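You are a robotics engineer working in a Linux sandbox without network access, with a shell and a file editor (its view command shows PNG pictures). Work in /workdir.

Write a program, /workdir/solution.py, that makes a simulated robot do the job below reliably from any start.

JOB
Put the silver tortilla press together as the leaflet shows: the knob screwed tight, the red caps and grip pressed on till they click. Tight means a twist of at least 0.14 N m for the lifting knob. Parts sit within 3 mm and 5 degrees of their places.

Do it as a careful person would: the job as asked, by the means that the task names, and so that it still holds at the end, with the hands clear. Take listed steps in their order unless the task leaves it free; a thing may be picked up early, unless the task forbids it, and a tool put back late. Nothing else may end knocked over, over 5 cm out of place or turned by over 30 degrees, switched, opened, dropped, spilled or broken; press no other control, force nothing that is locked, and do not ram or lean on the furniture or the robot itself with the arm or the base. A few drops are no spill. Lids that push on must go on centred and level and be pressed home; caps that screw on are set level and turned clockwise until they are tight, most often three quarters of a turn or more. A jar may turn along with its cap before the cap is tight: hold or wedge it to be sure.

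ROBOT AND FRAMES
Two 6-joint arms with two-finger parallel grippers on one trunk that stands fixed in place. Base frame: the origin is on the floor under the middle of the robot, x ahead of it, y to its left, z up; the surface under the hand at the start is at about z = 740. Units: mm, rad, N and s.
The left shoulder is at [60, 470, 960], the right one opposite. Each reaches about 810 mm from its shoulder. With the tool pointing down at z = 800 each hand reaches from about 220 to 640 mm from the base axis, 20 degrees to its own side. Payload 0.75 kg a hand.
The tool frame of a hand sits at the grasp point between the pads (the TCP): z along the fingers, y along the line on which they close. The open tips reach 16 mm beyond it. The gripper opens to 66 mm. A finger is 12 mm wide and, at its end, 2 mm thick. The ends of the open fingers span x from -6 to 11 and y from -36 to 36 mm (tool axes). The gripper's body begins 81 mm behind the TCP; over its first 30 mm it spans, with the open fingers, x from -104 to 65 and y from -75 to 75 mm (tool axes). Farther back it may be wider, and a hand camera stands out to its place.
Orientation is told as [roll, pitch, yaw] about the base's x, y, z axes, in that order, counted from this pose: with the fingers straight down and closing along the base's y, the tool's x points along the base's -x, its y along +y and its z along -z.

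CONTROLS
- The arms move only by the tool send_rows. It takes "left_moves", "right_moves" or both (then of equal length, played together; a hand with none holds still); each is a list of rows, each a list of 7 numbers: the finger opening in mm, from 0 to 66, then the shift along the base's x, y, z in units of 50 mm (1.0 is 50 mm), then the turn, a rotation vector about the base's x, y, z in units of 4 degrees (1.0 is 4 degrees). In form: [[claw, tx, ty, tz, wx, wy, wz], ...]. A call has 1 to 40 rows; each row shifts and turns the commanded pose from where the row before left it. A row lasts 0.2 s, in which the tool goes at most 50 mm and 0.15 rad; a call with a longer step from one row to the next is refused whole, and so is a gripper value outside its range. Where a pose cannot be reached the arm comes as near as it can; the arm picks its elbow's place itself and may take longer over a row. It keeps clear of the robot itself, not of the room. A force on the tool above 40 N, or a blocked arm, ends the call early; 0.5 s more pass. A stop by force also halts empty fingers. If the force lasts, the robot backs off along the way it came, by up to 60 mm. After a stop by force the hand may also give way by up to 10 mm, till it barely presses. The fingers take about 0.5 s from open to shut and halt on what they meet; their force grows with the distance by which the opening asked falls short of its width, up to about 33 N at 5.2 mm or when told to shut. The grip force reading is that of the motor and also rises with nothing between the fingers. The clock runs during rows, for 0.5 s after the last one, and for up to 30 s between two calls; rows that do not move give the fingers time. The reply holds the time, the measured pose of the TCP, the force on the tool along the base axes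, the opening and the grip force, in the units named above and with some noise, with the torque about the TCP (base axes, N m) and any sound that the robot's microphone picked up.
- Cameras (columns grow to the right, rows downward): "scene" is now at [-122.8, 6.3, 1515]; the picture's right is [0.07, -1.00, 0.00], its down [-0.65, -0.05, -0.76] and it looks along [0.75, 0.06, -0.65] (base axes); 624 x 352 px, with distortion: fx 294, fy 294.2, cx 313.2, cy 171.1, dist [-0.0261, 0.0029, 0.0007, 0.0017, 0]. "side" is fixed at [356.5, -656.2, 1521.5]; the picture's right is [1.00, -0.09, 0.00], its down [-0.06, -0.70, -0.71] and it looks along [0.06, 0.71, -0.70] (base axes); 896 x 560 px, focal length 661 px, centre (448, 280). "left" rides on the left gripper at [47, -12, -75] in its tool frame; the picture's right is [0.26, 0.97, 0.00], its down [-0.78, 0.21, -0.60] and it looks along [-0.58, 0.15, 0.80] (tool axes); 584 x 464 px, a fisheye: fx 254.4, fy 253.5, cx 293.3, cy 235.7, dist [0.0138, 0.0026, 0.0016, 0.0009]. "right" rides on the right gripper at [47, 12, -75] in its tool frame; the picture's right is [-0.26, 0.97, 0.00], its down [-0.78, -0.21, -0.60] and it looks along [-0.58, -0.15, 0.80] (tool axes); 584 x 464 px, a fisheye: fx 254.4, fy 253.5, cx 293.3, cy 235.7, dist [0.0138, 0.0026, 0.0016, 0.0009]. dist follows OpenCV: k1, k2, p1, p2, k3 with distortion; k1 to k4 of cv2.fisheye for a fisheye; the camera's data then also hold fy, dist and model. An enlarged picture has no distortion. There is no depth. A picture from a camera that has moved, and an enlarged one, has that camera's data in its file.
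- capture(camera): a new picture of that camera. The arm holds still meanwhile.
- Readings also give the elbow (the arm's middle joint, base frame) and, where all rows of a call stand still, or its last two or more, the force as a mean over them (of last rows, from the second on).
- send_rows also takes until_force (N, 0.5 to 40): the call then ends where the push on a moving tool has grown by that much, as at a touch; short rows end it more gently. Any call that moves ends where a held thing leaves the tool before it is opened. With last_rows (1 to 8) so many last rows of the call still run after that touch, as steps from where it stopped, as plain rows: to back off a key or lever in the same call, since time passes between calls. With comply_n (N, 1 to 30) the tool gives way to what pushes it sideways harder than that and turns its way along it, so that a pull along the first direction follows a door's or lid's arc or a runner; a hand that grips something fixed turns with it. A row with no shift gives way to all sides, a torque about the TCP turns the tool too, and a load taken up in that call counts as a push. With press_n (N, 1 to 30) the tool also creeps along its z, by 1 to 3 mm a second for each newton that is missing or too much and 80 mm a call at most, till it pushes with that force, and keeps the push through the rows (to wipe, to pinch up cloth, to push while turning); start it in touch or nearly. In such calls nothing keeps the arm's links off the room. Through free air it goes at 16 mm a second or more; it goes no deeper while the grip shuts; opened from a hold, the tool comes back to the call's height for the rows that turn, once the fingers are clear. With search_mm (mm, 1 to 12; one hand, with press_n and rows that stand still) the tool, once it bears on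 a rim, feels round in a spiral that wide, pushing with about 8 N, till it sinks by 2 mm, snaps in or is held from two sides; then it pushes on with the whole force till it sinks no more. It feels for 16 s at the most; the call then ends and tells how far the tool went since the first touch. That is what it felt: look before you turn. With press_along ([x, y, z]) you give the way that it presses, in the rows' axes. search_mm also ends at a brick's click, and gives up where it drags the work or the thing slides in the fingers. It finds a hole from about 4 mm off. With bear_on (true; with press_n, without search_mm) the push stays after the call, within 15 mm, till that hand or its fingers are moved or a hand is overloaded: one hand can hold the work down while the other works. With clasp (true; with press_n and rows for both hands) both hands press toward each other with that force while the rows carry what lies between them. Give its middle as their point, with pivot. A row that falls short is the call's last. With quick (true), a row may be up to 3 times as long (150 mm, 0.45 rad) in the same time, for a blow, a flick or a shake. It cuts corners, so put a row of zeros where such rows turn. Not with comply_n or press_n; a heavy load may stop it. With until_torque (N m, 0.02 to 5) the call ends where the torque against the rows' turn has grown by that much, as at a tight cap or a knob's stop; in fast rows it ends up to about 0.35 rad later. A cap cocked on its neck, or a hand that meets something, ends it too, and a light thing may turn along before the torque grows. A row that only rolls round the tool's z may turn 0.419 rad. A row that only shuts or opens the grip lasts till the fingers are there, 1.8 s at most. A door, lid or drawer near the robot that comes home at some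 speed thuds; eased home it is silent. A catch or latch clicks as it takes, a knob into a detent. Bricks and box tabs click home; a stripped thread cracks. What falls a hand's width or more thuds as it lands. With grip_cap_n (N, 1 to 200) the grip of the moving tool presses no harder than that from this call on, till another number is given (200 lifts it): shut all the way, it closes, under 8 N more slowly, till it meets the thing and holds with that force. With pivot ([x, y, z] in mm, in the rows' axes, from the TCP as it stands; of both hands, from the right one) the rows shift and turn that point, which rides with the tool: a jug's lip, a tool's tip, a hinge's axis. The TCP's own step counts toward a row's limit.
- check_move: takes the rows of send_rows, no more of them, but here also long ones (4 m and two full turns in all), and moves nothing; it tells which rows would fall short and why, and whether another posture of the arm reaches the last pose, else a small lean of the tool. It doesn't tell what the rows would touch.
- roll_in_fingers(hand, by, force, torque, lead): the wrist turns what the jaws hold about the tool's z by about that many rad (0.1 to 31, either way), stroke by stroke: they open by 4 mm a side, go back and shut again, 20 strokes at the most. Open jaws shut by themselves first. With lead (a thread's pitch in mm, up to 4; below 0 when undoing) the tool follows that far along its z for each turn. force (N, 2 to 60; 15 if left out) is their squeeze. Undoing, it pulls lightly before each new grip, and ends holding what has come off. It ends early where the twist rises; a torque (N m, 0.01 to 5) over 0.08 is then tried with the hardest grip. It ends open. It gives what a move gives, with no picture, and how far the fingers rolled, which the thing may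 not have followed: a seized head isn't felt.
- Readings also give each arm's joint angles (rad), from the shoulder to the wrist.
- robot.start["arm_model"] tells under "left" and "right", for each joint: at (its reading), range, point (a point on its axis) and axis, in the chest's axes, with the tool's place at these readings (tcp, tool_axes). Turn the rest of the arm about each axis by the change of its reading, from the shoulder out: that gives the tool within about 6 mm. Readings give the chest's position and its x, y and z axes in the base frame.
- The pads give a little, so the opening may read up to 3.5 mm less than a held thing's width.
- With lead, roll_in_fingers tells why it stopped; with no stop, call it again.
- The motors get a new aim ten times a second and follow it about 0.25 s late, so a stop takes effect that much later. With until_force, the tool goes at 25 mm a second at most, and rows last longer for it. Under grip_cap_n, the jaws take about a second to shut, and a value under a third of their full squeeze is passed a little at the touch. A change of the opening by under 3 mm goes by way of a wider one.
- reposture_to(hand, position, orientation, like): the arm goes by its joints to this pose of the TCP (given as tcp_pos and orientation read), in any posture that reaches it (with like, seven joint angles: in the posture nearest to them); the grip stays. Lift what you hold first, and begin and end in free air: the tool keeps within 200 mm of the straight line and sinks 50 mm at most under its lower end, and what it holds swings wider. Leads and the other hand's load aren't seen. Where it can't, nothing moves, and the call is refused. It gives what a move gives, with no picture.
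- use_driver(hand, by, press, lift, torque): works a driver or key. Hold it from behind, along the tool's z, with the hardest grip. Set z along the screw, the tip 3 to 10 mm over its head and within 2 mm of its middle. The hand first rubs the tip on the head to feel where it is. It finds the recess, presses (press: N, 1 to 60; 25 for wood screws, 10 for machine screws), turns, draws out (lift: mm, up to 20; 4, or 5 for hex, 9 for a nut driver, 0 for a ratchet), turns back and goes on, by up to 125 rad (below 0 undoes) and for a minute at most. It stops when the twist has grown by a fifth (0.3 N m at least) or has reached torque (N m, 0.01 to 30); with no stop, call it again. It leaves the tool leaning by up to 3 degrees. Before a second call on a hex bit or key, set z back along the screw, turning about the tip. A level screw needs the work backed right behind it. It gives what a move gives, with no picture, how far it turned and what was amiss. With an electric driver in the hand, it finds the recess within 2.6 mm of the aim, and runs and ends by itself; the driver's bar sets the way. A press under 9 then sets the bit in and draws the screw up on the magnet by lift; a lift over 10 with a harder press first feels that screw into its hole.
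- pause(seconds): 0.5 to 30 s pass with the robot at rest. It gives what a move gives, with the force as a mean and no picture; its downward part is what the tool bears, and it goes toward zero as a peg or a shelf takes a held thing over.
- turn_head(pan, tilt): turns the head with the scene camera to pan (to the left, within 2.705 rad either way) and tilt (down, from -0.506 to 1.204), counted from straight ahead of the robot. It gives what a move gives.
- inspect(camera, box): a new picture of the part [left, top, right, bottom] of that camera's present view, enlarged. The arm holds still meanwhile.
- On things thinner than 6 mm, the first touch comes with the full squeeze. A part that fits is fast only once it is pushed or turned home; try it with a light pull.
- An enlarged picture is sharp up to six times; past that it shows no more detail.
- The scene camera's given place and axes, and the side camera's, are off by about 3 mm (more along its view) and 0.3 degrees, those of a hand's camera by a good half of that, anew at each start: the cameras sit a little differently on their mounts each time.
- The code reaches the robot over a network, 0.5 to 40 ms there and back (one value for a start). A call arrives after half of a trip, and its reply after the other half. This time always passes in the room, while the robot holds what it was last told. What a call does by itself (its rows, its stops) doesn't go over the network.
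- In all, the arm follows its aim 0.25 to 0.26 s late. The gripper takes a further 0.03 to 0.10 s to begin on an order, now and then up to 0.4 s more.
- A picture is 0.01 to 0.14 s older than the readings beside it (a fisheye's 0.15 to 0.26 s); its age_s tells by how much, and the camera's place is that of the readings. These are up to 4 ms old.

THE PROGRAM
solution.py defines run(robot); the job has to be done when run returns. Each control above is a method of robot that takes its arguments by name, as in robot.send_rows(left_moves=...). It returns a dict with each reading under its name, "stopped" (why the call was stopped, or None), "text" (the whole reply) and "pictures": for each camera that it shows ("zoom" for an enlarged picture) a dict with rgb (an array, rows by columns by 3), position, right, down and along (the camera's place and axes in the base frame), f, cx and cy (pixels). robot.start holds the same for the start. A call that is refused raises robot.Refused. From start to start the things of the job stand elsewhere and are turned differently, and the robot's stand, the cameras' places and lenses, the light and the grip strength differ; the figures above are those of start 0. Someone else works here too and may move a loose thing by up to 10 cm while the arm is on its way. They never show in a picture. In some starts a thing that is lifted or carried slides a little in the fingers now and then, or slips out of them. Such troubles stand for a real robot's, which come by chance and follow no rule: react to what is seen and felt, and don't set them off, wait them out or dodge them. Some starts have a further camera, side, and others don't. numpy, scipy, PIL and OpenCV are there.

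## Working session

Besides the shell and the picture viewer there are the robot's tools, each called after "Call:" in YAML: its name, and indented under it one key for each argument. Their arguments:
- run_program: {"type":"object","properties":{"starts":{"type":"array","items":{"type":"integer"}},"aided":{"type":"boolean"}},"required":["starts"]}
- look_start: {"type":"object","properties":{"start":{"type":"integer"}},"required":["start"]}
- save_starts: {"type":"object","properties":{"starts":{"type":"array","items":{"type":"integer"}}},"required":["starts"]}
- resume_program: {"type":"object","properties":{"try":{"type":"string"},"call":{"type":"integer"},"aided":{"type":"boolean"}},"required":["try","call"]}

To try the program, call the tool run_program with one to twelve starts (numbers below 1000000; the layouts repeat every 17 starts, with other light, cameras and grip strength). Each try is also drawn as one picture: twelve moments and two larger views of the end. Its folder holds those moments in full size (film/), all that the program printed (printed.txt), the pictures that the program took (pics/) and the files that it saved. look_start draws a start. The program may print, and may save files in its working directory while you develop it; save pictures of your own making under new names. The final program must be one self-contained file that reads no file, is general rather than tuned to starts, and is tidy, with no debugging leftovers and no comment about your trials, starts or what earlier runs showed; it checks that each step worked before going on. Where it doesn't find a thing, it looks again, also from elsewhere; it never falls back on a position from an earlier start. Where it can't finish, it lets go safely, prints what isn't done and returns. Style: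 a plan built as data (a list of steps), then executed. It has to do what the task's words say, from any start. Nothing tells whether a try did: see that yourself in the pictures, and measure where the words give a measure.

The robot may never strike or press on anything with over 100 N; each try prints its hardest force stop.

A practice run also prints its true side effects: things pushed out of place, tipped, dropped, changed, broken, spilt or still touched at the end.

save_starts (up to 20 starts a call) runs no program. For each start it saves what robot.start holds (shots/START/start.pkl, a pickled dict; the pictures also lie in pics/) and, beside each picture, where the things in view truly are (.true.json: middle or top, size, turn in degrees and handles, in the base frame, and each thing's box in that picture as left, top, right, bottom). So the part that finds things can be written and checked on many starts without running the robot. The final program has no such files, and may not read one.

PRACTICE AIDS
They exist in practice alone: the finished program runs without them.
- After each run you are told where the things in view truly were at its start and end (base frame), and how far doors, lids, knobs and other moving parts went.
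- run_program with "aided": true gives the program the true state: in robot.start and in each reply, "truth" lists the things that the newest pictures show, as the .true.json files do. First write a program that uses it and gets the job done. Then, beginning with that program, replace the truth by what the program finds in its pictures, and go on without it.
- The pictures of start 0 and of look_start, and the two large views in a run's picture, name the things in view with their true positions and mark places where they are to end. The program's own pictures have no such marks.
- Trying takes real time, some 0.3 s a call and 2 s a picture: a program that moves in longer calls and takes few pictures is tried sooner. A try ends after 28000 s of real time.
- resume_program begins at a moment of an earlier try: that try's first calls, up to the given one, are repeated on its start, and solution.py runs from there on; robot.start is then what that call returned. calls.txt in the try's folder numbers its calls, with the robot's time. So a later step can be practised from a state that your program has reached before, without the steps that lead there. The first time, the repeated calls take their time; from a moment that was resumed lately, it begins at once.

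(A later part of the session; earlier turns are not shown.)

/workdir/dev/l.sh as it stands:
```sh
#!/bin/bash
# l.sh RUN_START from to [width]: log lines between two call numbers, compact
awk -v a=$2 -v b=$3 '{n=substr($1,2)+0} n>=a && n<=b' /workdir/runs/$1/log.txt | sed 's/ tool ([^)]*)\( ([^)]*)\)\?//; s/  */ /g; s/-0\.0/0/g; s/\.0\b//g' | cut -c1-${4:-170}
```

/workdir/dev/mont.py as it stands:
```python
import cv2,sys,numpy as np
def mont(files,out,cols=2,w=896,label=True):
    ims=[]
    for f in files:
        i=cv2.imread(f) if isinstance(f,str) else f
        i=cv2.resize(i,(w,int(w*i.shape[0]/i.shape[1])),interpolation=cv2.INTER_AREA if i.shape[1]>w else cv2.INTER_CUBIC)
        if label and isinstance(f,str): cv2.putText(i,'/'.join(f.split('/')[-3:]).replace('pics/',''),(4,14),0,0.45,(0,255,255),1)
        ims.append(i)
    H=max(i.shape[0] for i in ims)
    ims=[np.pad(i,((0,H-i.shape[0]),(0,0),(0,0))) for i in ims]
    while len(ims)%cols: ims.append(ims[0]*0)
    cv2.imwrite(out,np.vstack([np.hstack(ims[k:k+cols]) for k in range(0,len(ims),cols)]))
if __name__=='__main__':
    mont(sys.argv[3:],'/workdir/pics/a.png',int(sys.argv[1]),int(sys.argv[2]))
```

Call:
run_program:
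  starts: [3,7,13,5]

```text
start 3: the program ran to its end; ended at 1144 s after 865 calls; force stops 0; side effects: none; picture: runs/042_start3/film.png
truly, at the start (base frame, mm): press base middle [613.0, 98.0, 798.0], turned 91.0 degrees; lower press plate middle [685.0, 337.0, 766.0], turned -89.0 degrees; upper press plate middle [646.0, -143.0, 772.0], turned -89.0 degrees; press lever middle [550.0, 336.0, 770.0], turned -179.0 degrees; pivot pin middle [507.0, -280.0, 792.0], turned -89.0 degrees; pivot pin middle [567.0, -279.0, 792.0], turned -89.0 degrees; pin cap middle [411.0, -176.0, 749.0], turned 23.0 degrees; pin cap middle [640.0, -340.0, 751.0], turned -16.0 degrees; lever grip middle [433.0, 273.0, 779.0], turned -26.0 degrees; lifting knob middle [485.0, -225.0, 765.0], turned -76.0 degrees; brown carton left wall middle [347.0, -715.0, 748.0], turned to 2.0 degrees (shut 90.0, open 0.0); brown carton left bottom flap middle [262.0, -715.0, 748.0], turned to 0.0 degrees (shut 90.0, open 0.0); brown carton middle [347.0, -745.0, 742.0], turned -90.0 degrees; brown carton front bottom flap middle [258.0, -745.0, 742.0], turned to 0.0 degrees (shut 90.0, open 0.0); brown carton left top flap middle [432.0, -715.0, 748.0], turned to 0.0 degrees (shut 90.0, open 0.0); brown carton front top flap middle [436.0, -745.0, 742.0], turned to 0.0 degrees (shut 90.0, open 0.0)
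truly, at the end (base frame, mm): press base middle [380.0, -50.0, 786.0], turned 91.0 degrees; lower press plate middle [381.0, -51.0, 780.0], turned -89.0 degrees; upper press plate middle [359.0, -51.0, 792.0], turned 91.0 degrees; press lever middle [396.0, -49.0, 820.0], turned 90.0 degrees; pivot pin middle [270.0, -57.0, 783.0], turned -179.0 degrees; pivot pin middle [395.0, -243.0, 748.0], turned -118.0 degrees; pin cap middle [269.0, -17.0, 783.0], turned 1.0 degrees; pin cap middle [640.0, -340.0, 751.0], turned -16.0 degrees; lever grip middle [433.0, 273.0, 779.0], turned -26.0 degrees; lifting knob middle [415.0, -97.0, 797.0], turned -121.0 degrees; blue parts board middle [628.0, 71.0, 768.0], turned -89.0 degrees; press leaflet middle [916.0, 29.0, 873.0], turned -88.0 degrees; red salsa jar middle [502.0, -435.0, 776.0], turned -100.0 degrees; green salsa jar middle [522.0, -525.0, 776.0], turned -98.0 degrees; brown carton left bottom flap middle [262.0, -715.0, 748.0], turned to 0.0 degrees (shut 90.0, open 0.0); brown carton left wall middle [347.0, -715.0, 748.0], turned to 2.0 degrees (shut 90.0, open 0.0)
truly, parts that move: brown carton left wall turns from 90 (shut) to 0 (open) degrees: 2 at the start, 2 to 2 on the way, 2 at the end; brown carton left bottom flap turns from 90 (shut) to 0 (open) degrees: 0 at the start, 0 to 0 on the way, 0 at the end; brown carton front bottom flap turns from 90 (shut) to 0 (open) degrees: 0 at the start, 0 to 0 on the way, 0 at the end; brown carton left top flap turns from 90 (shut) to 0 (open) degrees: 0 at the start, 0 to 0 on the way, 0 at the end; brown carton front top flap turns from 90 (shut) to 0 (open) degrees: 0 at the start, 0 to 0 on the way, 0 at the end
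[54] the cap is not where it should be
[786] the pin does not slide home
[832] no hand can pick up the pin
[865] no hand can pick up the pin
gave up at push a pin through the lever

start 7: the program ran to its end; ended at 1214 s after 855 calls; force stops 0; side effects: none; picture: runs/042_start7/film.png
truly, at the start (base frame, mm): press base middle [488.0, 266.0, 798.0], turned -83.0 degrees; lower press plate middle [636.0, 554.0, 766.0], turned -10.0 degrees; upper press plate middle [587.0, 45.0, 772.0], turned -90.0 degrees; press lever middle [497.0, 526.0, 770.0], turned -180.0 degrees; pivot pin middle [447.0, -90.0, 792.0], turned -90.0 degrees; pivot pin middle [507.0, -90.0, 792.0], turned -90.0 degrees; pin cap middle [694.0, 180.0, 761.0], turned 173.0 degrees; pin cap middle [431.0, -174.0, 749.0], turned -136.0 degrees; lever grip middle [722.0, 289.0, 791.0], turned -85.0 degrees; lifting knob middle [379.0, -30.0, 753.0], turned 122.0 degrees; red salsa jar middle [452.0, -235.0, 776.0], turned -100.0 degrees; green salsa jar middle [472.0, -325.0, 776.0], turned -98.0 degrees; blue parts board middle [572.0, 260.0, 768.0], turned -90.0 degrees
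truly, at the end (base frame, mm): press base middle [375.0, 98.0, 793.0], turned -88.0 degrees; lower press plate middle [375.0, 97.0, 787.0], turned -88.0 degrees; upper press plate middle [393.0, 98.0, 801.0], turned -87.0 degrees; press lever middle [357.0, 97.0, 825.0], turned -88.0 degrees; pivot pin middle [484.0, 106.0, 802.0], turned 2.0 degrees; pivot pin middle [262.0, 98.0, 814.0], turned 2.0 degrees; pin cap middle [264.0, 60.0, 814.0], turned -178.0 degrees; pin cap middle [485.0, 69.0, 802.0], turned -178.0 degrees; lever grip middle [466.0, 101.0, 836.0], turned -105.0 degrees; lifting knob middle [336.0, 142.0, 799.0], turned -81.0 degrees; brown carton left wall middle [297.0, -515.0, 748.0], turned to 2.0 degrees (shut 90.0, open 0.0); brown carton left bottom flap middle [212.0, -515.0, 748.0], turned to 0.0 degrees (shut 90.0, open 0.0); brown carton middle [297.0, -545.0, 742.0], turned -90.0 degrees; brown carton front bottom flap middle [208.0, -545.0, 742.0], turned to 0.0 degrees (shut 90.0, open 0.0); brown carton left top flap middle [382.0, -515.0, 748.0], turned to 0.0 degrees (shut 90.0, open 0.0); brown carton front top flap middle [386.0, -545.0, 742.0], turned to 0.0 degrees (shut 90.0, open 0.0)
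truly, parts that move: brown carton left wall turns from 90 (shut) to 0 (open) degrees: 2 at the start, 2 to 2 on the way, 2 at the end; brown carton left bottom flap turns from 90 (shut) to 0 (open) degrees: 0 at the start, 0 to 0 on the way, 0 at the end; brown carton front bottom flap turns from 90 (shut) to 0 (open) degrees: 0 at the start, 0 to 0 on the way, 0 at the end; brown carton left top flap turns from 90 (shut) to 0 (open) degrees: 0 at the start, 0 to 0 on the way, 0 at the end; brown carton front top flap turns from 90 (shut) to 0 (open) degrees: 0 at the start, 0 to 0 on the way, 0 at the end
[546] the lever is not where it should be
DONE real 2070

start 13: the program ran to its end; ended at 1305 s after 959 calls; force stops 0; side effects: tp lever is still touched; picture: runs/042_start13/film.png
truly, at the start (base frame, mm): press base middle [574.0, 273.0, 798.0], turned -90.0 degrees; lower press plate middle [630.0, 525.0, 766.0], turned 93.0 degrees; upper press plate middle [590.0, 58.0, 772.0], turned -90.0 degrees; press lever middle [500.0, 539.0, 770.0], turned 180.0 degrees; pivot pin middle [449.0, -77.0, 792.0], turned -90.0 degrees; pivot pin middle [509.0, -77.0, 792.0], turned -90.0 degrees; pin cap middle [659.0, -174.0, 749.0], turned -132.0 degrees; pin cap middle [444.0, -152.0, 749.0], turned -39.0 degrees; lever grip middle [370.0, 72.0, 779.0], turned 91.0 degrees; lifting knob middle [395.0, 275.0, 753.0], turned -81.0 degrees; red salsa jar middle [452.0, -235.0, 776.0], turned -100.0 degrees; green salsa jar middle [472.0, -325.0, 776.0], turned -98.0 degrees
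truly, at the end (base frame, mm): press base middle [386.0, 96.0, 793.0], turned -91.0 degrees; lower press plate middle [387.0, 95.0, 787.0], turned 90.0 degrees; upper press plate middle [405.0, 95.0, 801.0], turned -90.0 degrees; press lever middle [310.0, 416.0, 1047.0], turned -137.0 degrees; pivot pin middle [495.0, 98.0, 802.0], turned -1.0 degrees; pivot pin middle [509.0, -77.0, 792.0], turned -90.0 degrees; pin cap middle [659.0, -174.0, 749.0], turned -132.0 degrees; pin cap middle [495.0, 61.0, 802.0], turned 179.0 degrees; lever grip middle [349.0, 388.0, 752.0], turned -1.0 degrees; lifting knob middle [349.0, 142.0, 799.0], turned -57.0 degrees; brown carton left wall middle [297.0, -515.0, 748.0], turned to 2.0 degrees (shut 90.0, open 0.0); brown carton left bottom flap middle [212.0, -515.0, 748.0], turned to 0.0 degrees (shut 90.0, open 0.0); brown carton middle [297.0, -545.0, 742.0], turned -90.0 degrees; brown carton front bottom flap middle [208.0, -545.0, 742.0], turned to 0.0 degrees (shut 90.0, open 0.0); brown carton left top flap middle [382.0, -515.0, 748.0], turned to 0.0 degrees (shut 90.0, open 0.0); brown carton front top flap middle [386.0, -545.0, 742.0], turned to 0.0 degrees (shut 90.0, open 0.0)
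truly, parts that move: brown carton left wall turns from 90 (shut) to 0 (open) degrees: 2 at the start, 2 to 2 on the way, 2 at the end; brown carton left bottom flap turns from 90 (shut) to 0 (open) degrees: 0 at the start, 0 to 0 on the way, 0 at the end; brown carton front bottom flap turns from 90 (shut) to 0 (open) degrees: 0 at the start, 0 to 0 on the way, 0 at the end; brown carton left top flap turns from 90 (shut) to 0 (open) degrees: 0 at the start, 0 to 0 on the way, 0 at the end; brown carton front top flap turns from 90 (shut) to 0 (open) degrees: 0 at the start, 0 to 0 on the way, 0 at the end
[739] the lever is not where it should be
[834] the lever has slid too far in the fingers
[925] the lever has slid too far in the fingers
CRASH da p: norm(p.middle - shoulder) + 300 * (p.kind is CAP) * (1 - p.T[2, 2]))
ValueError: min() iterable argument is empty

start 5: the program ran to its end; ended at 1166 s after 934 calls; force stops 0; side effects: none; picture: runs/042_start5/film.png
truly, at the start (base frame, mm): press base middle [606.0, 156.0, 798.0], turned -91.0 degrees; lower press plate middle [632.0, 375.0, 766.0], turned -90.0 degrees; upper press plate middle [540.0, -110.0, 772.0], turned -84.0 degrees; press lever middle [497.0, 376.0, 770.0], turned -180.0 degrees; pivot pin middle [447.0, -240.0, 792.0], turned -90.0 degrees; pivot pin middle [507.0, -240.0, 792.0], turned -90.0 degrees; pin cap middle [344.0, -131.0, 749.0], turned -165.0 degrees; pin cap middle [494.0, -304.0, 749.0], turned -117.0 degrees; lever grip middle [367.0, 180.0, 752.0], turned -92.0 degrees; lifting knob middle [549.0, -313.0, 753.0], turned -60.0 degrees; red salsa jar middle [452.0, -385.0, 776.0], turned -100.0 degrees; green salsa jar middle [472.0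, -475.0, 776.0], turned -98.0 degrees; blue parts board middle [572.0, 110.0, 768.0], turned -90.0 degrees
truly, at the end (base frame, mm): press base middle [362.0, -42.0, 793.0], turned -92.0 degrees; lower press plate middle [362.0, -41.0, 787.0], turned -92.0 degrees; upper press plate middle [381.0, -43.0, 801.0], turned -92.0 degrees; press lever middle [497.0, 376.0, 770.0], turned -180.0 degrees; pivot pin middle [471.0, -43.0, 802.0], turned -2.0 degrees; pivot pin middle [350.0, 267.0, 748.0], turned 17.0 degrees; pin cap middle [470.0, -80.0, 802.0], turned -2.0 degrees; pin cap middle [494.0, -304.0, 749.0], turned -117.0 degrees; lever grip middle [367.0, 180.0, 752.0], turned -92.0 degrees; lifting knob middle [327.0, 6.0, 799.0], turned -9.0 degrees; blue parts board middle [572.0, 110.0, 768.0], turned -90.0 degrees; red salsa jar middle [452.0, -385.0, 776.0], turned -100.0 degrees; press leaflet middle [855.0, 114.0, 873.0], turned -90.0 degrees; green salsa jar middle [472.0, -475.0, 776.0], turned -98.0 degrees
truly, parts that move: brown carton left wall turns from 90 (shut) to 0 (open) degrees: 2 at the start, 2 to 2 on the way, 2 at the end; brown carton left bottom flap turns from 90 (shut) to 0 (open) degrees: 0 at the start, 0 to 0 on the way, 0 at the end; brown carton left top flap turns from 90 (shut) to 0 (open) degrees: 0 at the start, 0 to 0 on the way, 0 at the end; brown carton front top flap turns from 90 (shut) to 0 (open) degrees: 0 at the start, 0 to 0 on the way, 0 at the end
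[744] the upper plate does not lie true
[849] the upper plate does not lie true
[922] the pin is not where it should be
[934] the pin is not where it should be
gave up at lay the lever between the tall ears
```

View /workdir/runs/042_start7/film.png

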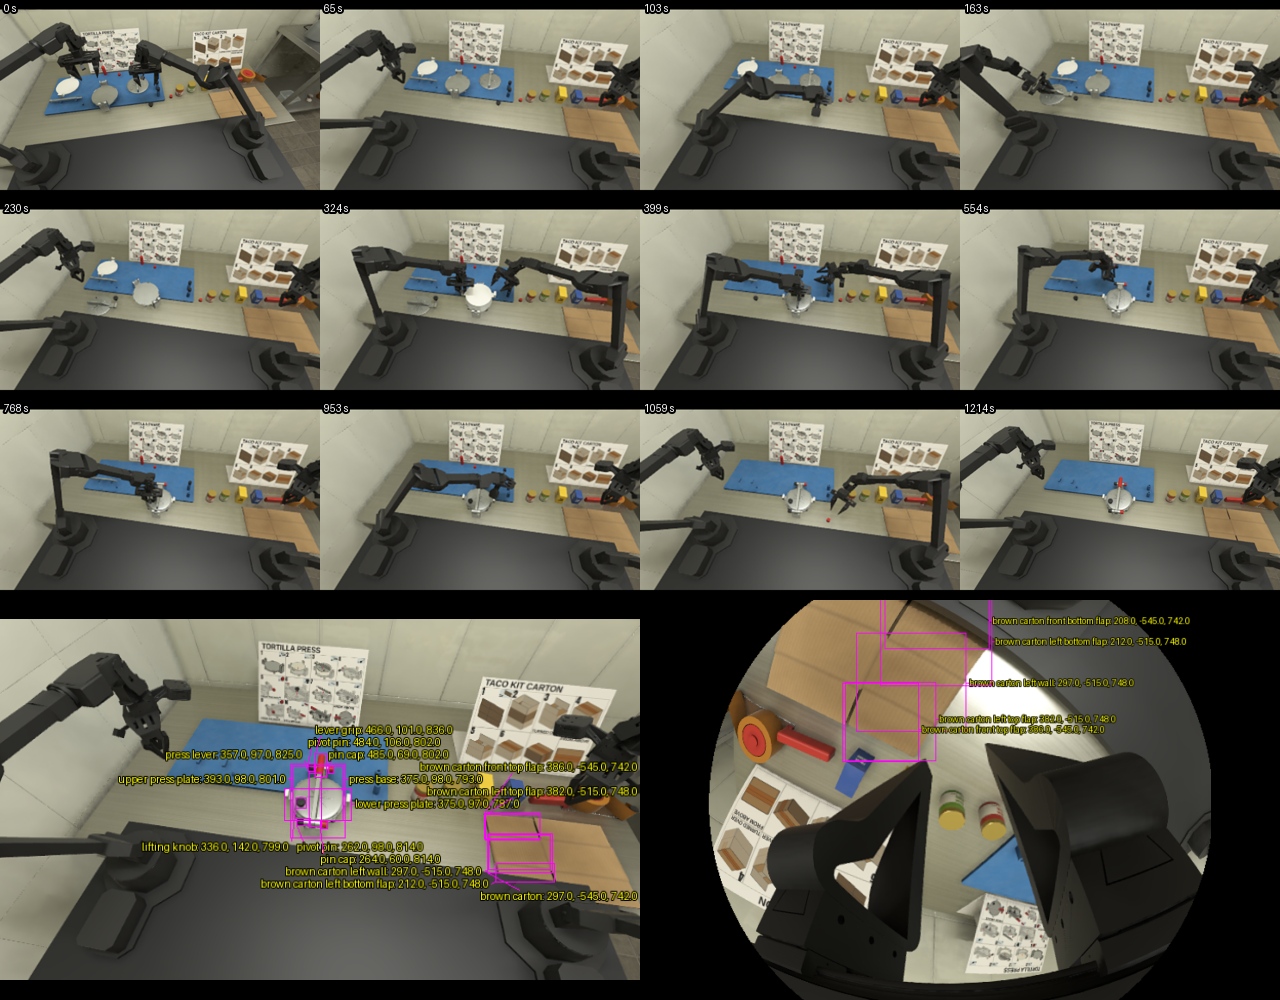

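```bash
cd /workdir; sed -n '1,60p' /tmp/load.txt | awk 'NR%8==0' | cut -c1-120; for s in 3 7 13 5; do echo; grep -E 'STEP|TROUBLE' runs/042_start$s/log.txt | cut -c1-130; done
```

```text
17:32:12 3.21 2.02 1.15 9/146 7386 40.4 python3.13 39.9 python3.13 39.4 python3.13 38.7 python3.13
17:36:12 0.88 1.45 1.13 3/147 7452 30.7 python3.13 27.4 python3.13 24.5 python3.13 23.5 python3.13
17:40:12 1.42 1.41 1.18 1/148 7517 28.1 python3.13 26.0 python3.13 26.0 python3.13 23.2 python3.13
17:44:13 0.44 0.88 1.01 2/148 7583 29.1 python3.13 20.5 python3.13 20.4 python3.13 20.0 python3.13
17:48:13 0.21 0.58 0.86 2/146 7647 26.0 python3.13 17.3 python3.13 17.0 python3.13 16.9 python3.13
17:52:13 0.12 0.36 0.70 2/147 7712 22.5 python3.13 14.5 python3.13 14.4 python3.13 14.0 python3.13
17:56:13 0.22 0.31 0.60 1/147 7777 19.7 python3.13 13.3 python3.13 13.2 python3.13 12.9 python3.13

[4 2/4] STEP 0 set the base where both hands reach it
[54 130/266] TROUBLE the cap is not where it should be @ bring_near park hop put release look
[211 317/615] STEP 1 lay the lower plate on the base
[252 368/681] STEP 2 lay the upper plate between the low ears
[310 434/791] STEP 3 push a pin through the hinge
[358 496/892] STEP 4 press a cap on the hinge pin
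[420 565/1026] STEP 5 set the knob on its stud
[459 609/1086] STEP 6 screw the knob tight
[551 794/1354] STEP 7 centre the upper plate
[551 794/1354] STEP 8 lay the lever between the tall ears
[670 924/1560] STEP 9 push a pin through the lever
[786 1046/1745] TROUBLE the pin does not slide home @ slip_in insert
[832 1103/1837] TROUBLE no hand can pick up the pin @ slip_in bring fetch picks
[865 1144/1919] TROUBLE no hand can pick up the pin @ slip_in bring fetch picks

[4 2/5] STEP 0 set the base where both hands reach it
[172 269/571] STEP 1 lay the lower plate on the base
[212 344/641] STEP 2 lay the upper plate between the low ears
[264 401/743] STEP 3 push a pin through the hinge
[316 470/854] STEP 4 press a cap on the hinge pin
[389 548/1024] STEP 5 set the knob on its stud
[420 585/1078] STEP 6 screw the knob tight
[509 783/1392] STEP 7 centre the upper plate
[509 783/1392] STEP 8 lay the lever between the tall ears
[546 829/1462] TROUBLE the lever is not where it should be @ lay enter_fork look look
[641 936/1646] STEP 9 push a pin through the lever
[694 1012/1744] STEP 10 press a cap on the lever pin
[788 1125/1918] STEP 11 press the grip on the lever
[850 1200/2057] STEP 12 look the press over

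[4 2/4] STEP 0 set the base where both hands reach it
[328 467/959] STEP 1 lay the lower plate on the base
[393 563/1066] STEP 2 lay the upper plate between the low ears
[443 622/1164] STEP 3 push a pin through the hinge
[494 685/1266] STEP 4 press a cap on the hinge pin
[576 779/1430] STEP 5 set the knob on its stud
[606 814/1480] STEP 6 screw the knob tight
[691 1003/1723] STEP 7 centre the upper plate
[717 1028/1763] STEP 8 lay the lever between the tall ears
[739 1057/1800] TROUBLE the lever is not where it should be @ lay bring come_in look look
[834 1166/1966] TROUBLE the lever has slid too far in the fingers @ lay set_down look look
[925 1265/2136] TROUBLE the lever has slid too far in the fingers @ lay set_down look look

[4 2/4] STEP 0 set the base where both hands reach it
[262 331/690] STEP 1 lay the lower plate on the base
[323 453/790] STEP 2 lay the upper plate between the low ears
[398 532/925] STEP 3 push a pin through the hinge
[461 603/1044] STEP 4 press a cap on the hinge pin
[525 670/1172] STEP 5 set the knob on its stud
[577 728/1255] STEP 6 screw the knob tight
[668 903/1500] STEP 7 centre the upper plate
[744 976/1615] TROUBLE the upper plate does not lie true @ centre
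[849 1079/1773] TROUBLE the upper plate does not lie true @ centre
[919 1144/1879] STEP 8 lay the lever between the tall ears
[922 1150/1884] TROUBLE the pin is not where it should be @ lay bring fetch clear park picks glance look
[934 1166/1906] TROUBLE the pin is not where it should be @ lay bring fetch clear park picks glance look
```

```bash
cd /workdir; dev/l.sh 042_start7 420 641 150
```

```text
[420 585/1078] look l 15 ok base:0.49/338 upper:0.61/245 lower:0.60/89 pin:0.00/0 knob:0.77/64 cap:0.54/35 (-0.1 0.3 -0.3) 
[420 585/1078] left; misfits upper(1.1 0.5) lower(0.4 0.6) pin(0.8 0.2) knob(4.9 0.3) cap(0.7 0)
[420 585/1078] STEP 6 screw the knob tight
[422 588/1081] roll 0.54 -> 0.54 twist 0.00 w46.1
[424 589/1084] look l 15 ok base:0.57/160 upper:0.55/167 lower:0.47/127 pin:0.78/25 knob:0.66/69 cap:0.00/0 (-2.8 0.2 -2.1) 
[425 593/1087] roll -2.60 -> -2.59 twist 0.03 w46.1
[427 594/1090] look l 15 ok base:0.66/210 upper:0.62/217 lower:0.15/2 pin:0.79/40 knob:0.79/68 cap:0.00/0 (5 1.9 -1.5) 
[432 610/1115] roll 2.50 -> 2.50 twist 0.05 w28.6
[434 616/1120] roll -2.60 -> -2.59 twist 05 w43.6
[439 632/1150] roll 2.50 -> 2.49 twist 0.06 w28.6
[441 637/1155] roll -2.60 -> -2.59 twist 00 w43.4
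[447 656/1189] roll 2.50 -> 2.49 twist 0.07 w28.6
[449 662/1195] roll -2.60 -> -2.59 twist 0.02 w43.6
[457 682/1230] roll 2.50 -> 2.49 twist 0.05 w28.6
[459 687/1236] roll -2.60 -> -2.59 twist 0.04 w43.6
[466 707/1271] roll 2.50 -> 2.49 twist 0.04 w28.6
[468 712/1276] roll -2.60 -> -2.58 twist 00 w44.5
[476 730/1303] roll 2.50 -> 2.50 twist 00 w28.6
[478 735/1309] roll -2.60 -> -2.58 twist 0.02 w44.5
[485 753/1342] roll 2.50 -> 2.50 twist 0.01 w28.6
[487 758/1348] roll -2.60 -> -2.59 twist 0.04 w44.5
[492 767/1362] ! send_rows stopped: stopped in row 13 (left hand): the torque grew by the amount asked; the commanded pose is now the measured one hea
[492 767/1362] roll 2.50 -> -0.93 twist -0.20 w28.6
[494 769/1367] roll -0.92 -> -0.94 twist 0.02 w28.3
[495 770/1369] roll -0.90 -> -0.94 twist 0.15 w28.3
[496 771/1371] roll -0.88 -> -0.92 twist 0.18 w28.3
[497 772/1372] roll -0.86 -> -0.90 twist 0.22 w28.3
[498 773/1374] roll -0.84 -> -0.88 twist 0.21 w28.3
[499 774/1376] roll -0.82 -> -0.86 twist 0.24 w28.3
[500 775/1378] roll -0.80 -> -0.85 twist 0.24 w28.3
[501 776/1380] roll -0.78 -> -0.82 twist 0.24 w28.3
[502 777/1383] roll -0.76 -> -0.80 twist 0.25 w28.3
[509 783/1392] look l 15 ok base:0.51/265 upper:0.59/202 lower:0.67/77 pin:0.73/64 knob:0.83/64 cap:0.00/0 (2.3 -1.7 -2.1) 
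[509 783/1392] STEP 7 centre the upper plate
[509 783/1392] STEP 8 lay the lever between the tall ears
[509 783/1392] take left lever (496,620,771 y-180 t1) s0 c0.3
[513 789/1398] look l 32 ok lever:0.72/155 (1.3 -4.7 1.9) 
[517 793/1402] look l 3 ok lever:0.65/151 (-0.6 -0.4 0.8) 
[521 797/1407] pinched w13.3 off (-0.5 -1.2 1 0.4 0 -0.1)
[524 800/1412] look l 3 ok lever:0.70/92 (0.5 0.1 1.4) slip(-0.1 -0.7 -1.8 -0.5 3.2 -0.7)
[530 812/1432] look lr 32 ok base:0.46/568 upper:0.59/406 lower:0.61/186 lever:0.54/248 pin:0.80/75 knob:0.66/60 cap:0.63/40 (0.5 1 0.6) (-4.3 -3.1 -0
[530 812/1432] error (-6.6 -5.4 50.6) mid (-6.1 -5.4 53.2) base (374,94,746 y-92 t6)
[533 818/1438] steer (4 0 35) -> (4.5 1 35.3)
[536 819/1442] look lr 3 ok base:0.48/596 upper:0.57/343 lower:0.60/171 lever:0.46/283 pin:0.67/40 knob:0.71/10 cap:0.65/40 (-0.3 -0.1 -1.1) (-1.1 0.9
[536 819/1442] error (4.8 0.3 35.4) mid (5.4 0.3 36.5) base (374,94,746 y-91 t6)
[540 824/1448] steer (4 0 29) -> (4.7 0.5 28.9)
[541 825/1449] push (4 0 20.5) -> (4 0.8 21.7)
[542 826/1451] push (-6 0 16.5) -> (-2.2 1.5 20.8)
[543 828/1453] push (-4 0 12) -> (-1.4 -1 15.2)
[546 829/1458] look lr 3 FAIL base:0.50/545 upper:0.54/284 lower:0.62/152 lever:0.39/256 pin:0.77/47 knob:0.00/0 cap:0.65/40 (0 0 0) (0 0 0) slip(0.5 
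[546 829/1460] look lr 15 FAIL base:0.49/574 upper:0.52/323 lower:0.62/155 lever:0.39/166 pin:0.68/53 knob:0.00/0 cap:0.65/40 (0 0 0) (0 0 0) slip(0.5
[546 829/1462] look lr 32 FAIL base:0.50/545 upper:0.54/285 lower:0.62/152 lever:0.40/256 pin:0.76/47 knob:0.00/0 cap:0.65/40 (0 0 0) (0 0 0) slip(0.5
[546 829/1462] TROUBLE the lever is not where it should be @ lay enter_fork look look
[548 841/1478] put (442,277,763 y-30 t1)
[551 845/1483] look l 3 ok lever:0.67/105 (0 -0.2 -2.3) slip(0.6 0.5 -2.3 -0.8 0.9 -0.2)
[558 853/1494] look l 32 ok lever:0.72/156 (-4 2.6 -0.6) 
[566 858/1509] survey base(377,98,746 y-88 t6) lever(442,281,762 y-26 t1) pin(506,-91,752 y0 t1) grip(721,289,752 y1 t0) cap(693,180,752 y8 t0) drift 
[566 858/1510] take left lever (442,281,762 y-26 t1) s0 c0.6
[570 868/1516] look l 32 ok lever:0.75/153 (-1.6 -6.5 0.9) 
[573 870/1520] look l 3 ok lever:0.66/151 (1.1 0.4 -0.9) 
[576 874/1523] pinched w13.3 off (0.1 0.3 0.8 -0.1 0.1 -0.2)
[579 877/1529] look l 3 ok lever:0.62/110 (-0.1 0.4 -1) slip(-0.1 0.9 -1.1 -0.8 0.1 0.6)
[584 886/1545] look lr 32 ok base:0.49/555 upper:0.61/372 lower:0.62/178 lever:0.60/239 pin:0.81/64 knob:0.59/35 cap:0.65/40 (3.1 -0.1 0.7) (-0.4 -6.8
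[584 886/1545] error (2.7 -2.3 51.4) mid (-3 -2.5 51.7) base (375,98,746 y-91 t6)
[586 891/1550] steer (4 0 35) -> (3.4 -0.4 35.3)
[589 892/1554] look lr 3 ok base:0.48/568 upper:0.57/346 lower:0.62/171 lever:0.53/307 pin:0.74/57 knob:0.68/7 cap:0.67/40 (0.2 -0.1 0) (-0.5 0.2 0.1)
[589 892/1554] error (3.4 -1 35.9) mid (3 -1 35.7) base (375,98,746 y-91 t6)
[594 898/1561] steer (4 0 29) -> (3.3 0.3 29.3)
[595 899/1562] push (4 0 20.5) -> (4.6 -0.3 22.1)
[596 900/1565] push (-6 0 16.5) -> (-2.4 -0.7 20.1)
[597 902/1568] push (-4 0 12) -> (-1.7 -1.2 14.6)
[600 903/1572] look lr 3 ok base:0.50/550 upper:0.59/305 lower:0.63/148 lever:0.43/247 pin:0.76/46 knob:0.00/0 cap:0.64/40 (-0.2 0.2 0.9) (-0.1 0.1 -0
[600 903/1572] error (-1.3 -1.1 15) mid (-1.2 -1.1 13.7) base (375,98,746 y-90 t6)
[601 905/1575] push (0 0 6) -> (-0.3 -0.8 6.2)
[604 906/1580] look lr 3 ok base:0.53/562 upper:0.63/215 lower:0.56/165 lever:0.48/172 pin:0.74/43 knob:0.00/0 cap:0.62/40 (-0.1 -0.3 -1) (0.3 0.3 -0.
[604 906/1580] error (0.6 -0.5 6.6) mid (1 -0.5 7.2) base (375,98,746 y-91 t6)
[607 910/1586] push (0 0 -4) -> (0.6 0.3 0.1)
[610 911/1591] look lr 3 ok base:0.52/560 upper:0.62/197 lower:0.59/165 lever:0.53/132 pin:0.74/43 knob:0.00/0 cap:0.64/40 (0.5 -1.1 -3.9) (0 -0.1 0.2
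[610 911/1591] error (1 -0.2 0) mid (1.5 -0.3 4.3) base (375,98,746 y-91 t6)
[611 913/1594] push (0 0 3.5) -> (0.6 0 4)
[614 914/1599] look lr 3 ok base:0.50/564 upper:0.59/213 lower:0.62/161 lever:0.45/154 pin:0.77/43 knob:0.00/0 cap:0.62/40 (0.1 -0.2 -0.3) (0.2 -0.1 -
[614 914/1599] error (0.5 0 2.9) mid (1.1 0 4.5) base (374,98,746 y-91 t6)
[620 920/1611] push (0 0 -4) -> (-0.3 -1 0.7)
[623 922/1616] look lr 3 ok base:0.50/552 upper:0.60/188 lower:0.60/159 lever:0.45/152 pin:0.71/47 knob:0.00/0 cap:0.58/40 (1.4 -0.2 -7) (-0.2 0 0.5) 
[623 922/1616] error (-0.5 -1.5 -2) mid (-0.2 -2.1 7.9) base (375,98,746 y-91 t6)
[624 923/1618] push (0 0 3.5) -> (-1.1 -1.5 3.9)
[627 924/1623] look lr 3 ok base:0.52/527 upper:0.64/188 lower:0.61/145 lever:0.51/153 pin:0.74/47 knob:0.00/0 cap:0.60/40 (0.7 -0.5 -5.5) (0.1 0.4 -0
[627 924/1623] error (-0.5 -0.8 0.9) mid (0 -1.1 9.1) base (375,98,746 y-90 t6)
[630 929/1629] push (0 0 -4) -> (0 0.5 1.9)
[633 930/1633] look lr 3 ok base:0.53/495 upper:0.67/155 lower:0.67/132 lever:0.59/154 pin:0.75/44 knob:0.00/0 cap:0.71/33 (0.3 1.1 -1) (-0.4 0.2 -0.7
[633 930/1633] error (1.5 0 1.7) mid (0 0 2.7) base (375,98,746 y-90 t6)
[634 931/1635] push (0 0 3.5) -> (1.1 -0.1 2.1)
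[635 932/1637] push (0 0 -4) -> (1.7 0.4 2.2)
[641 936/1646] look lr 15 ok base:0.52/635 upper:0.60/343 lower:0.66/149 lever:0.53/336 pin:0.67/49 knob:0.70/65 cap:0.61/41 (0.2 0.3 -0.1) 
[641 936/1646] left; misfits upper(0.6 0.3) lower(0.9 0.8) lever(1.3 1.4) pin(1.5 1.1) knob(1.2 0) cap(3.7 0)
[641 936/1646] STEP 9 push a pin through the lever
```

```bash
cd /workdir; dev/l.sh 042_start7 642 860 135 | grep -v -E 'look . 3 ok|look lr 3 ok'; python3 dev/mont.py 2 1700 runs/042_start7/ov/0546.jpg runs/042_start7/ov/0623.jpg runs/042_start7/ov/0610.jpg runs/042_start7/ov/0641.jpg
```

```text
[642 944/1651] take left pin (506,-92,752 y0 t1) s-48 c2.4
[647 954/1659] look l 32 ok pin:0.76/69 (1 5 4.2) 
[655 962/1667] pinched w20.6 off (1.3 -0.6 -0.8 0.5 -0.2 -0.4)
[666 981/1691] look lr 32 ok base:0.56/449 upper:0.63/235 lower:0.65/100 lever:0.72/265 pin:0.58/199 pin:0.79/32 knob:0.70/74 cap:0.63/
[666 981/1691] error (-0.1 -0.8 85.3) mid (0.8 -1.2 85.2) base (375,98,746 y-90 t7)
[669 986/1696] steer (0 0 66) -> (-0.9 -1.1 66.5)
[672 988/1700] error (-5.3 -0.4 66.3) mid (-3 -0.4 66.2) base (374,99,746 y-90 t7)
[674 990/1702] steer (0 0 63) -> (0.6 0.3 63)
[675 992/1704] push (0 0 53) -> (-1.5 -1.2 55.4)
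[676 993/1706] push (0 0 45.4) -> (-1.8 -0.9 47.7)
[677 994/1708] push (0 0 37.7) -> (-1.5 -0.4 41.1)
[678 996/1711] push (0 0 31.1) -> (-1.4 -0.2 33.5)
[679 997/1713] push (0 0 23.5) -> (-0.8 0.1 27.2)
[680 999/1715] push (0 0 17.2) -> (-1.2 0.4 22)
[681 1000/1718] push (0 0 12) -> (-1 0.7 17.3)
[682 1002/1721] push (0 0 7.3) -> (-0.8 1.2 12.7)
[683 1003/1723] push (0 0 2.7) -> (-0.2 1.2 7.8)
[684 1004/1725] push (0 0 -2.2) -> (-0.1 1.4 2.2)
[685 1006/1727] push (0 0 -4.5) -> (0 1.6 0.5)
[688 1006/1732] error (4.7 2.6 1.6) mid (1.5 1.1 1.5) base (374,99,746 y-90 t6)
[694 1012/1744] look lr 15 ok base:0.59/628 upper:0.59/380 lower:0.66/178 lever:0.66/248 pin:0.74/139 pin:0.76/85 knob:0.55/166 cap:0.5
[694 1012/1744] left; misfits upper(0.7 0.6) lower(0.8 0.4) lever(1.2 1.6) pin(1.7 0.6) pin(0.9 0.6) knob(0.8 0.3) cap(3 0)
[694 1012/1744] STEP 10 press a cap on the lever pin
[695 1020/1752] take left cap (693,179,752 y8 t0) s40 c1.7
[700 1027/1759] look l 32 ok cap:0.90/62 (-0.7 -0.4 1.5) 
[707 1034/1766] pinched w20.6 off (-0.6 -0.1 -0.1 0 0 -0.1)
[711 1037/1771] put (267,-100,740 y-120 t0)
[722 1051/1788] look l 32 ok cap:0.79/61 (-0.1 1.8 0.1) 
[723 1055/1792] take right cap (269,-101,740 y-124 t1) s40 c0.8
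[727 1061/1799] look r 32 ok cap:0.87/61 (8.6 1.5 0.8) 
[737 1071/1810] pinched w21 off (-0.7 1.5 -1 -0.1 0.3 -0.5)
[742 1082/1824] take left pin (258,63,813 y91 t90) s-75 c0.5
[746 1087/1832] look l 32 ok base:0.57/286 upper:0.49/124 lower:0.47/118 lever:0.75/41 pin:0.71/70 pin:0.75/43 knob:0.52/69 cap:0.00/0 
[752 1094/1842] pinched w20.5 off (0.2 -0.4 -0.1 0.1 -0.2 0.1)
[755 1095/1849] look rl 32 ok base:0.60/398 upper:0.61/193 lower:0.53/121 lever:0.69/106 pin:0.55/82 pin:0.76/15 knob:0.54/63 cap:0.67/
[755 1095/1849] error (5.5 -1.8 30.4) mid (4.8 -1.3 30.3) base (377,95,746 y-90 t7)
[760 1102/1862] steer (0 0 17.5) -> (-1.1 0.5 18.3)
[763 1103/1867] look rl 3 ok base:0.58/373 upper:0.65/175 lower:0.53/111 lever:0.68/96 pin:0.61/87 pin:0.82/29 knob:0.49/59 cap:0.70/74
[763 1103/1867] error (-2.6 2.8 18.4) mid (-2.5 2.7 18.4) base (377,96,746 y-90 t6)
[768 1109/1878] steer (0 0 14.5) -> (-0.9 1.6 15.5)
[769 1110/1880] push (0 0 5.5) -> (-0.6 0.8 6.7)
[770 1111/1882] push (0 0 1) -> (-0.6 1 1.5)
[773 1112/1888] look rl 3 ok base:0.60/308 upper:0.60/161 lower:0.49/88 lever:0.68/112 pin:0.61/41 pin:0.77/13 knob:0.55/76 cap:0.71/63
[773 1112/1888] error (0.3 -0.1 -0.5) mid (0.5 -0.3 -0.5) base (377,95,746 y-90 t6)
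[774 1114/1890] squeeze 3 -> (0.4 -0.3 -1.7) clicked False
[775 1115/1892] ! send_rows stopped: None heard: snap 
[775 1115/1892] squeeze 6 -> (0.9 -0.2 -2.4) clicked True
[776 1116/1895] squeeze 0 -> (0.7 -0.2 -2.3) clicked True
[779 1117/1901] look rl 3 ok base:0.59/306 upper:0.56/157 lower:0.51/91 lever:0.69/111 pin:0.62/42 pin:0.77/16 knob:0.58/77 cap:0.66/45
[779 1117/1901] error (0.5 -0.2 -2.2) mid (0.9 -0.4 -2.2) base (377,95,746 y-90 t6)
[781 1120/1906] ! send_rows stopped: None heard: pop 
[783 1122/1910] ! send_rows stopped: None heard: snap 
[788 1125/1918] look rl 15 ok base:0.57/417 upper:0.55/202 lower:0.53/118 lever:0.67/155 pin:0.65/84 pin:0.75/51 knob:0.65/104 cap:0.81
[788 1125/1918] left; misfits upper(1.2 0.5) lower(1.7 0.9) lever(1.7 1.4) pin(1.3 0.4) pin(1.6 0.5) knob(0.6 0.1) cap(2.3 0) cap(0 0)
[788 1125/1918] STEP 11 press the grip on the lever
[789 1132/1924] take left grip (722,287,752 y1 t0) s75 c2.2
[793 1139/1931] look l 32 ok grip:0.91/105 (3.1 -0.5 -2.1) 
[798 1145/1940] pinched w23 off (-1 0.3 -0.2 0 0.1 -0.2)
[803 1154/1954] take right lever (258,94,813 y-90 t6) s15 c1.7
[808 1161/1967] look r 32 ok base:0.63/287 upper:0.63/126 lower:0.50/71 lever:0.52/127 pin:0.79/50 pin:0.00/0 knob:0.47/42 cap:0.75/39 
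[818 1172/1983] pinched w13.3 off (-2 1.7 -2.6 -0.1 -0.1 -0.1)
[821 1173/1990] look lr 32 ok base:0.59/418 upper:0.60/197 lower:0.49/91 lever:0.61/139 pin:0.82/45 pin:0.48/47 grip:0.71/117 knob:0.56
[821 1173/1990] error (7.2 -0.9 52.2) mid (9.5 1.7 52) base (376,102,746 y-89 t7)
[823 1178/1999] steer (0 0 41.5) -> (0 -0.5 41.9)
[826 1179/2004] error (-0.1 -0.1 41.7) mid (-0.9 -0.4 41.7) base (375,102,746 y-89 t6)
[828 1181/2009] steer (0 0 38.5) -> (0.6 -1 37.6)
[829 1183/2012] push (0 0 27.6) -> (0.5 0.8 27.1)
[830 1184/2015] push (0 0 17.1) -> (0.8 0.6 15.9)
[831 1185/2018] push (0 0 13) -> (0.6 0.1 11.8)
[834 1186/2023] error (0 0.4 11) mid (-0.1 0.9 11) base (375,101,746 y-89 t6)
[835 1188/2027] squeeze 3 -> (1.4 1 5.9) clicked False
[836 1189/2029] squeeze 6 -> (1.3 1.2 3.5) clicked False
[837 1190/2031] ! send_rows stopped: None heard: snap 
[837 1190/2031] squeeze 9 -> (1 0.6 2.2) clicked True
[838 1191/2034] squeeze 0 -> (1.1 0.3 2.2) clicked True
[841 1192/2039] error (0.8 1.6 0.7) mid (1.4 2.1 0.7) base (375,102,746 y-89 t6)
[850 1200/2057] look lr 15 ok base:0.57/419 upper:0.52/266 lower:0.54/158 lever:0.57/177 pin:0.83/48 pin:0.55/50 grip:0.78/190 knob:0.4
[850 1200/2057] left; misfits upper(1.3 0.8) lower(1.4 0.8) lever(1.3 2.5) pin(1.7 0.5) pin(2.5 0.9) grip(1 0.2) knob(4.8 0.1) cap(0.2 
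[850 1200/2057] STEP 12 look the press over
[854 1210/2068] look l 32 ok base:0.58/261 upper:0.73/164 lower:0.55/85 lever:0.67/159 pin:0.78/50 pin:0.55/45 grip:0.83/34 knob:0.78/6
```

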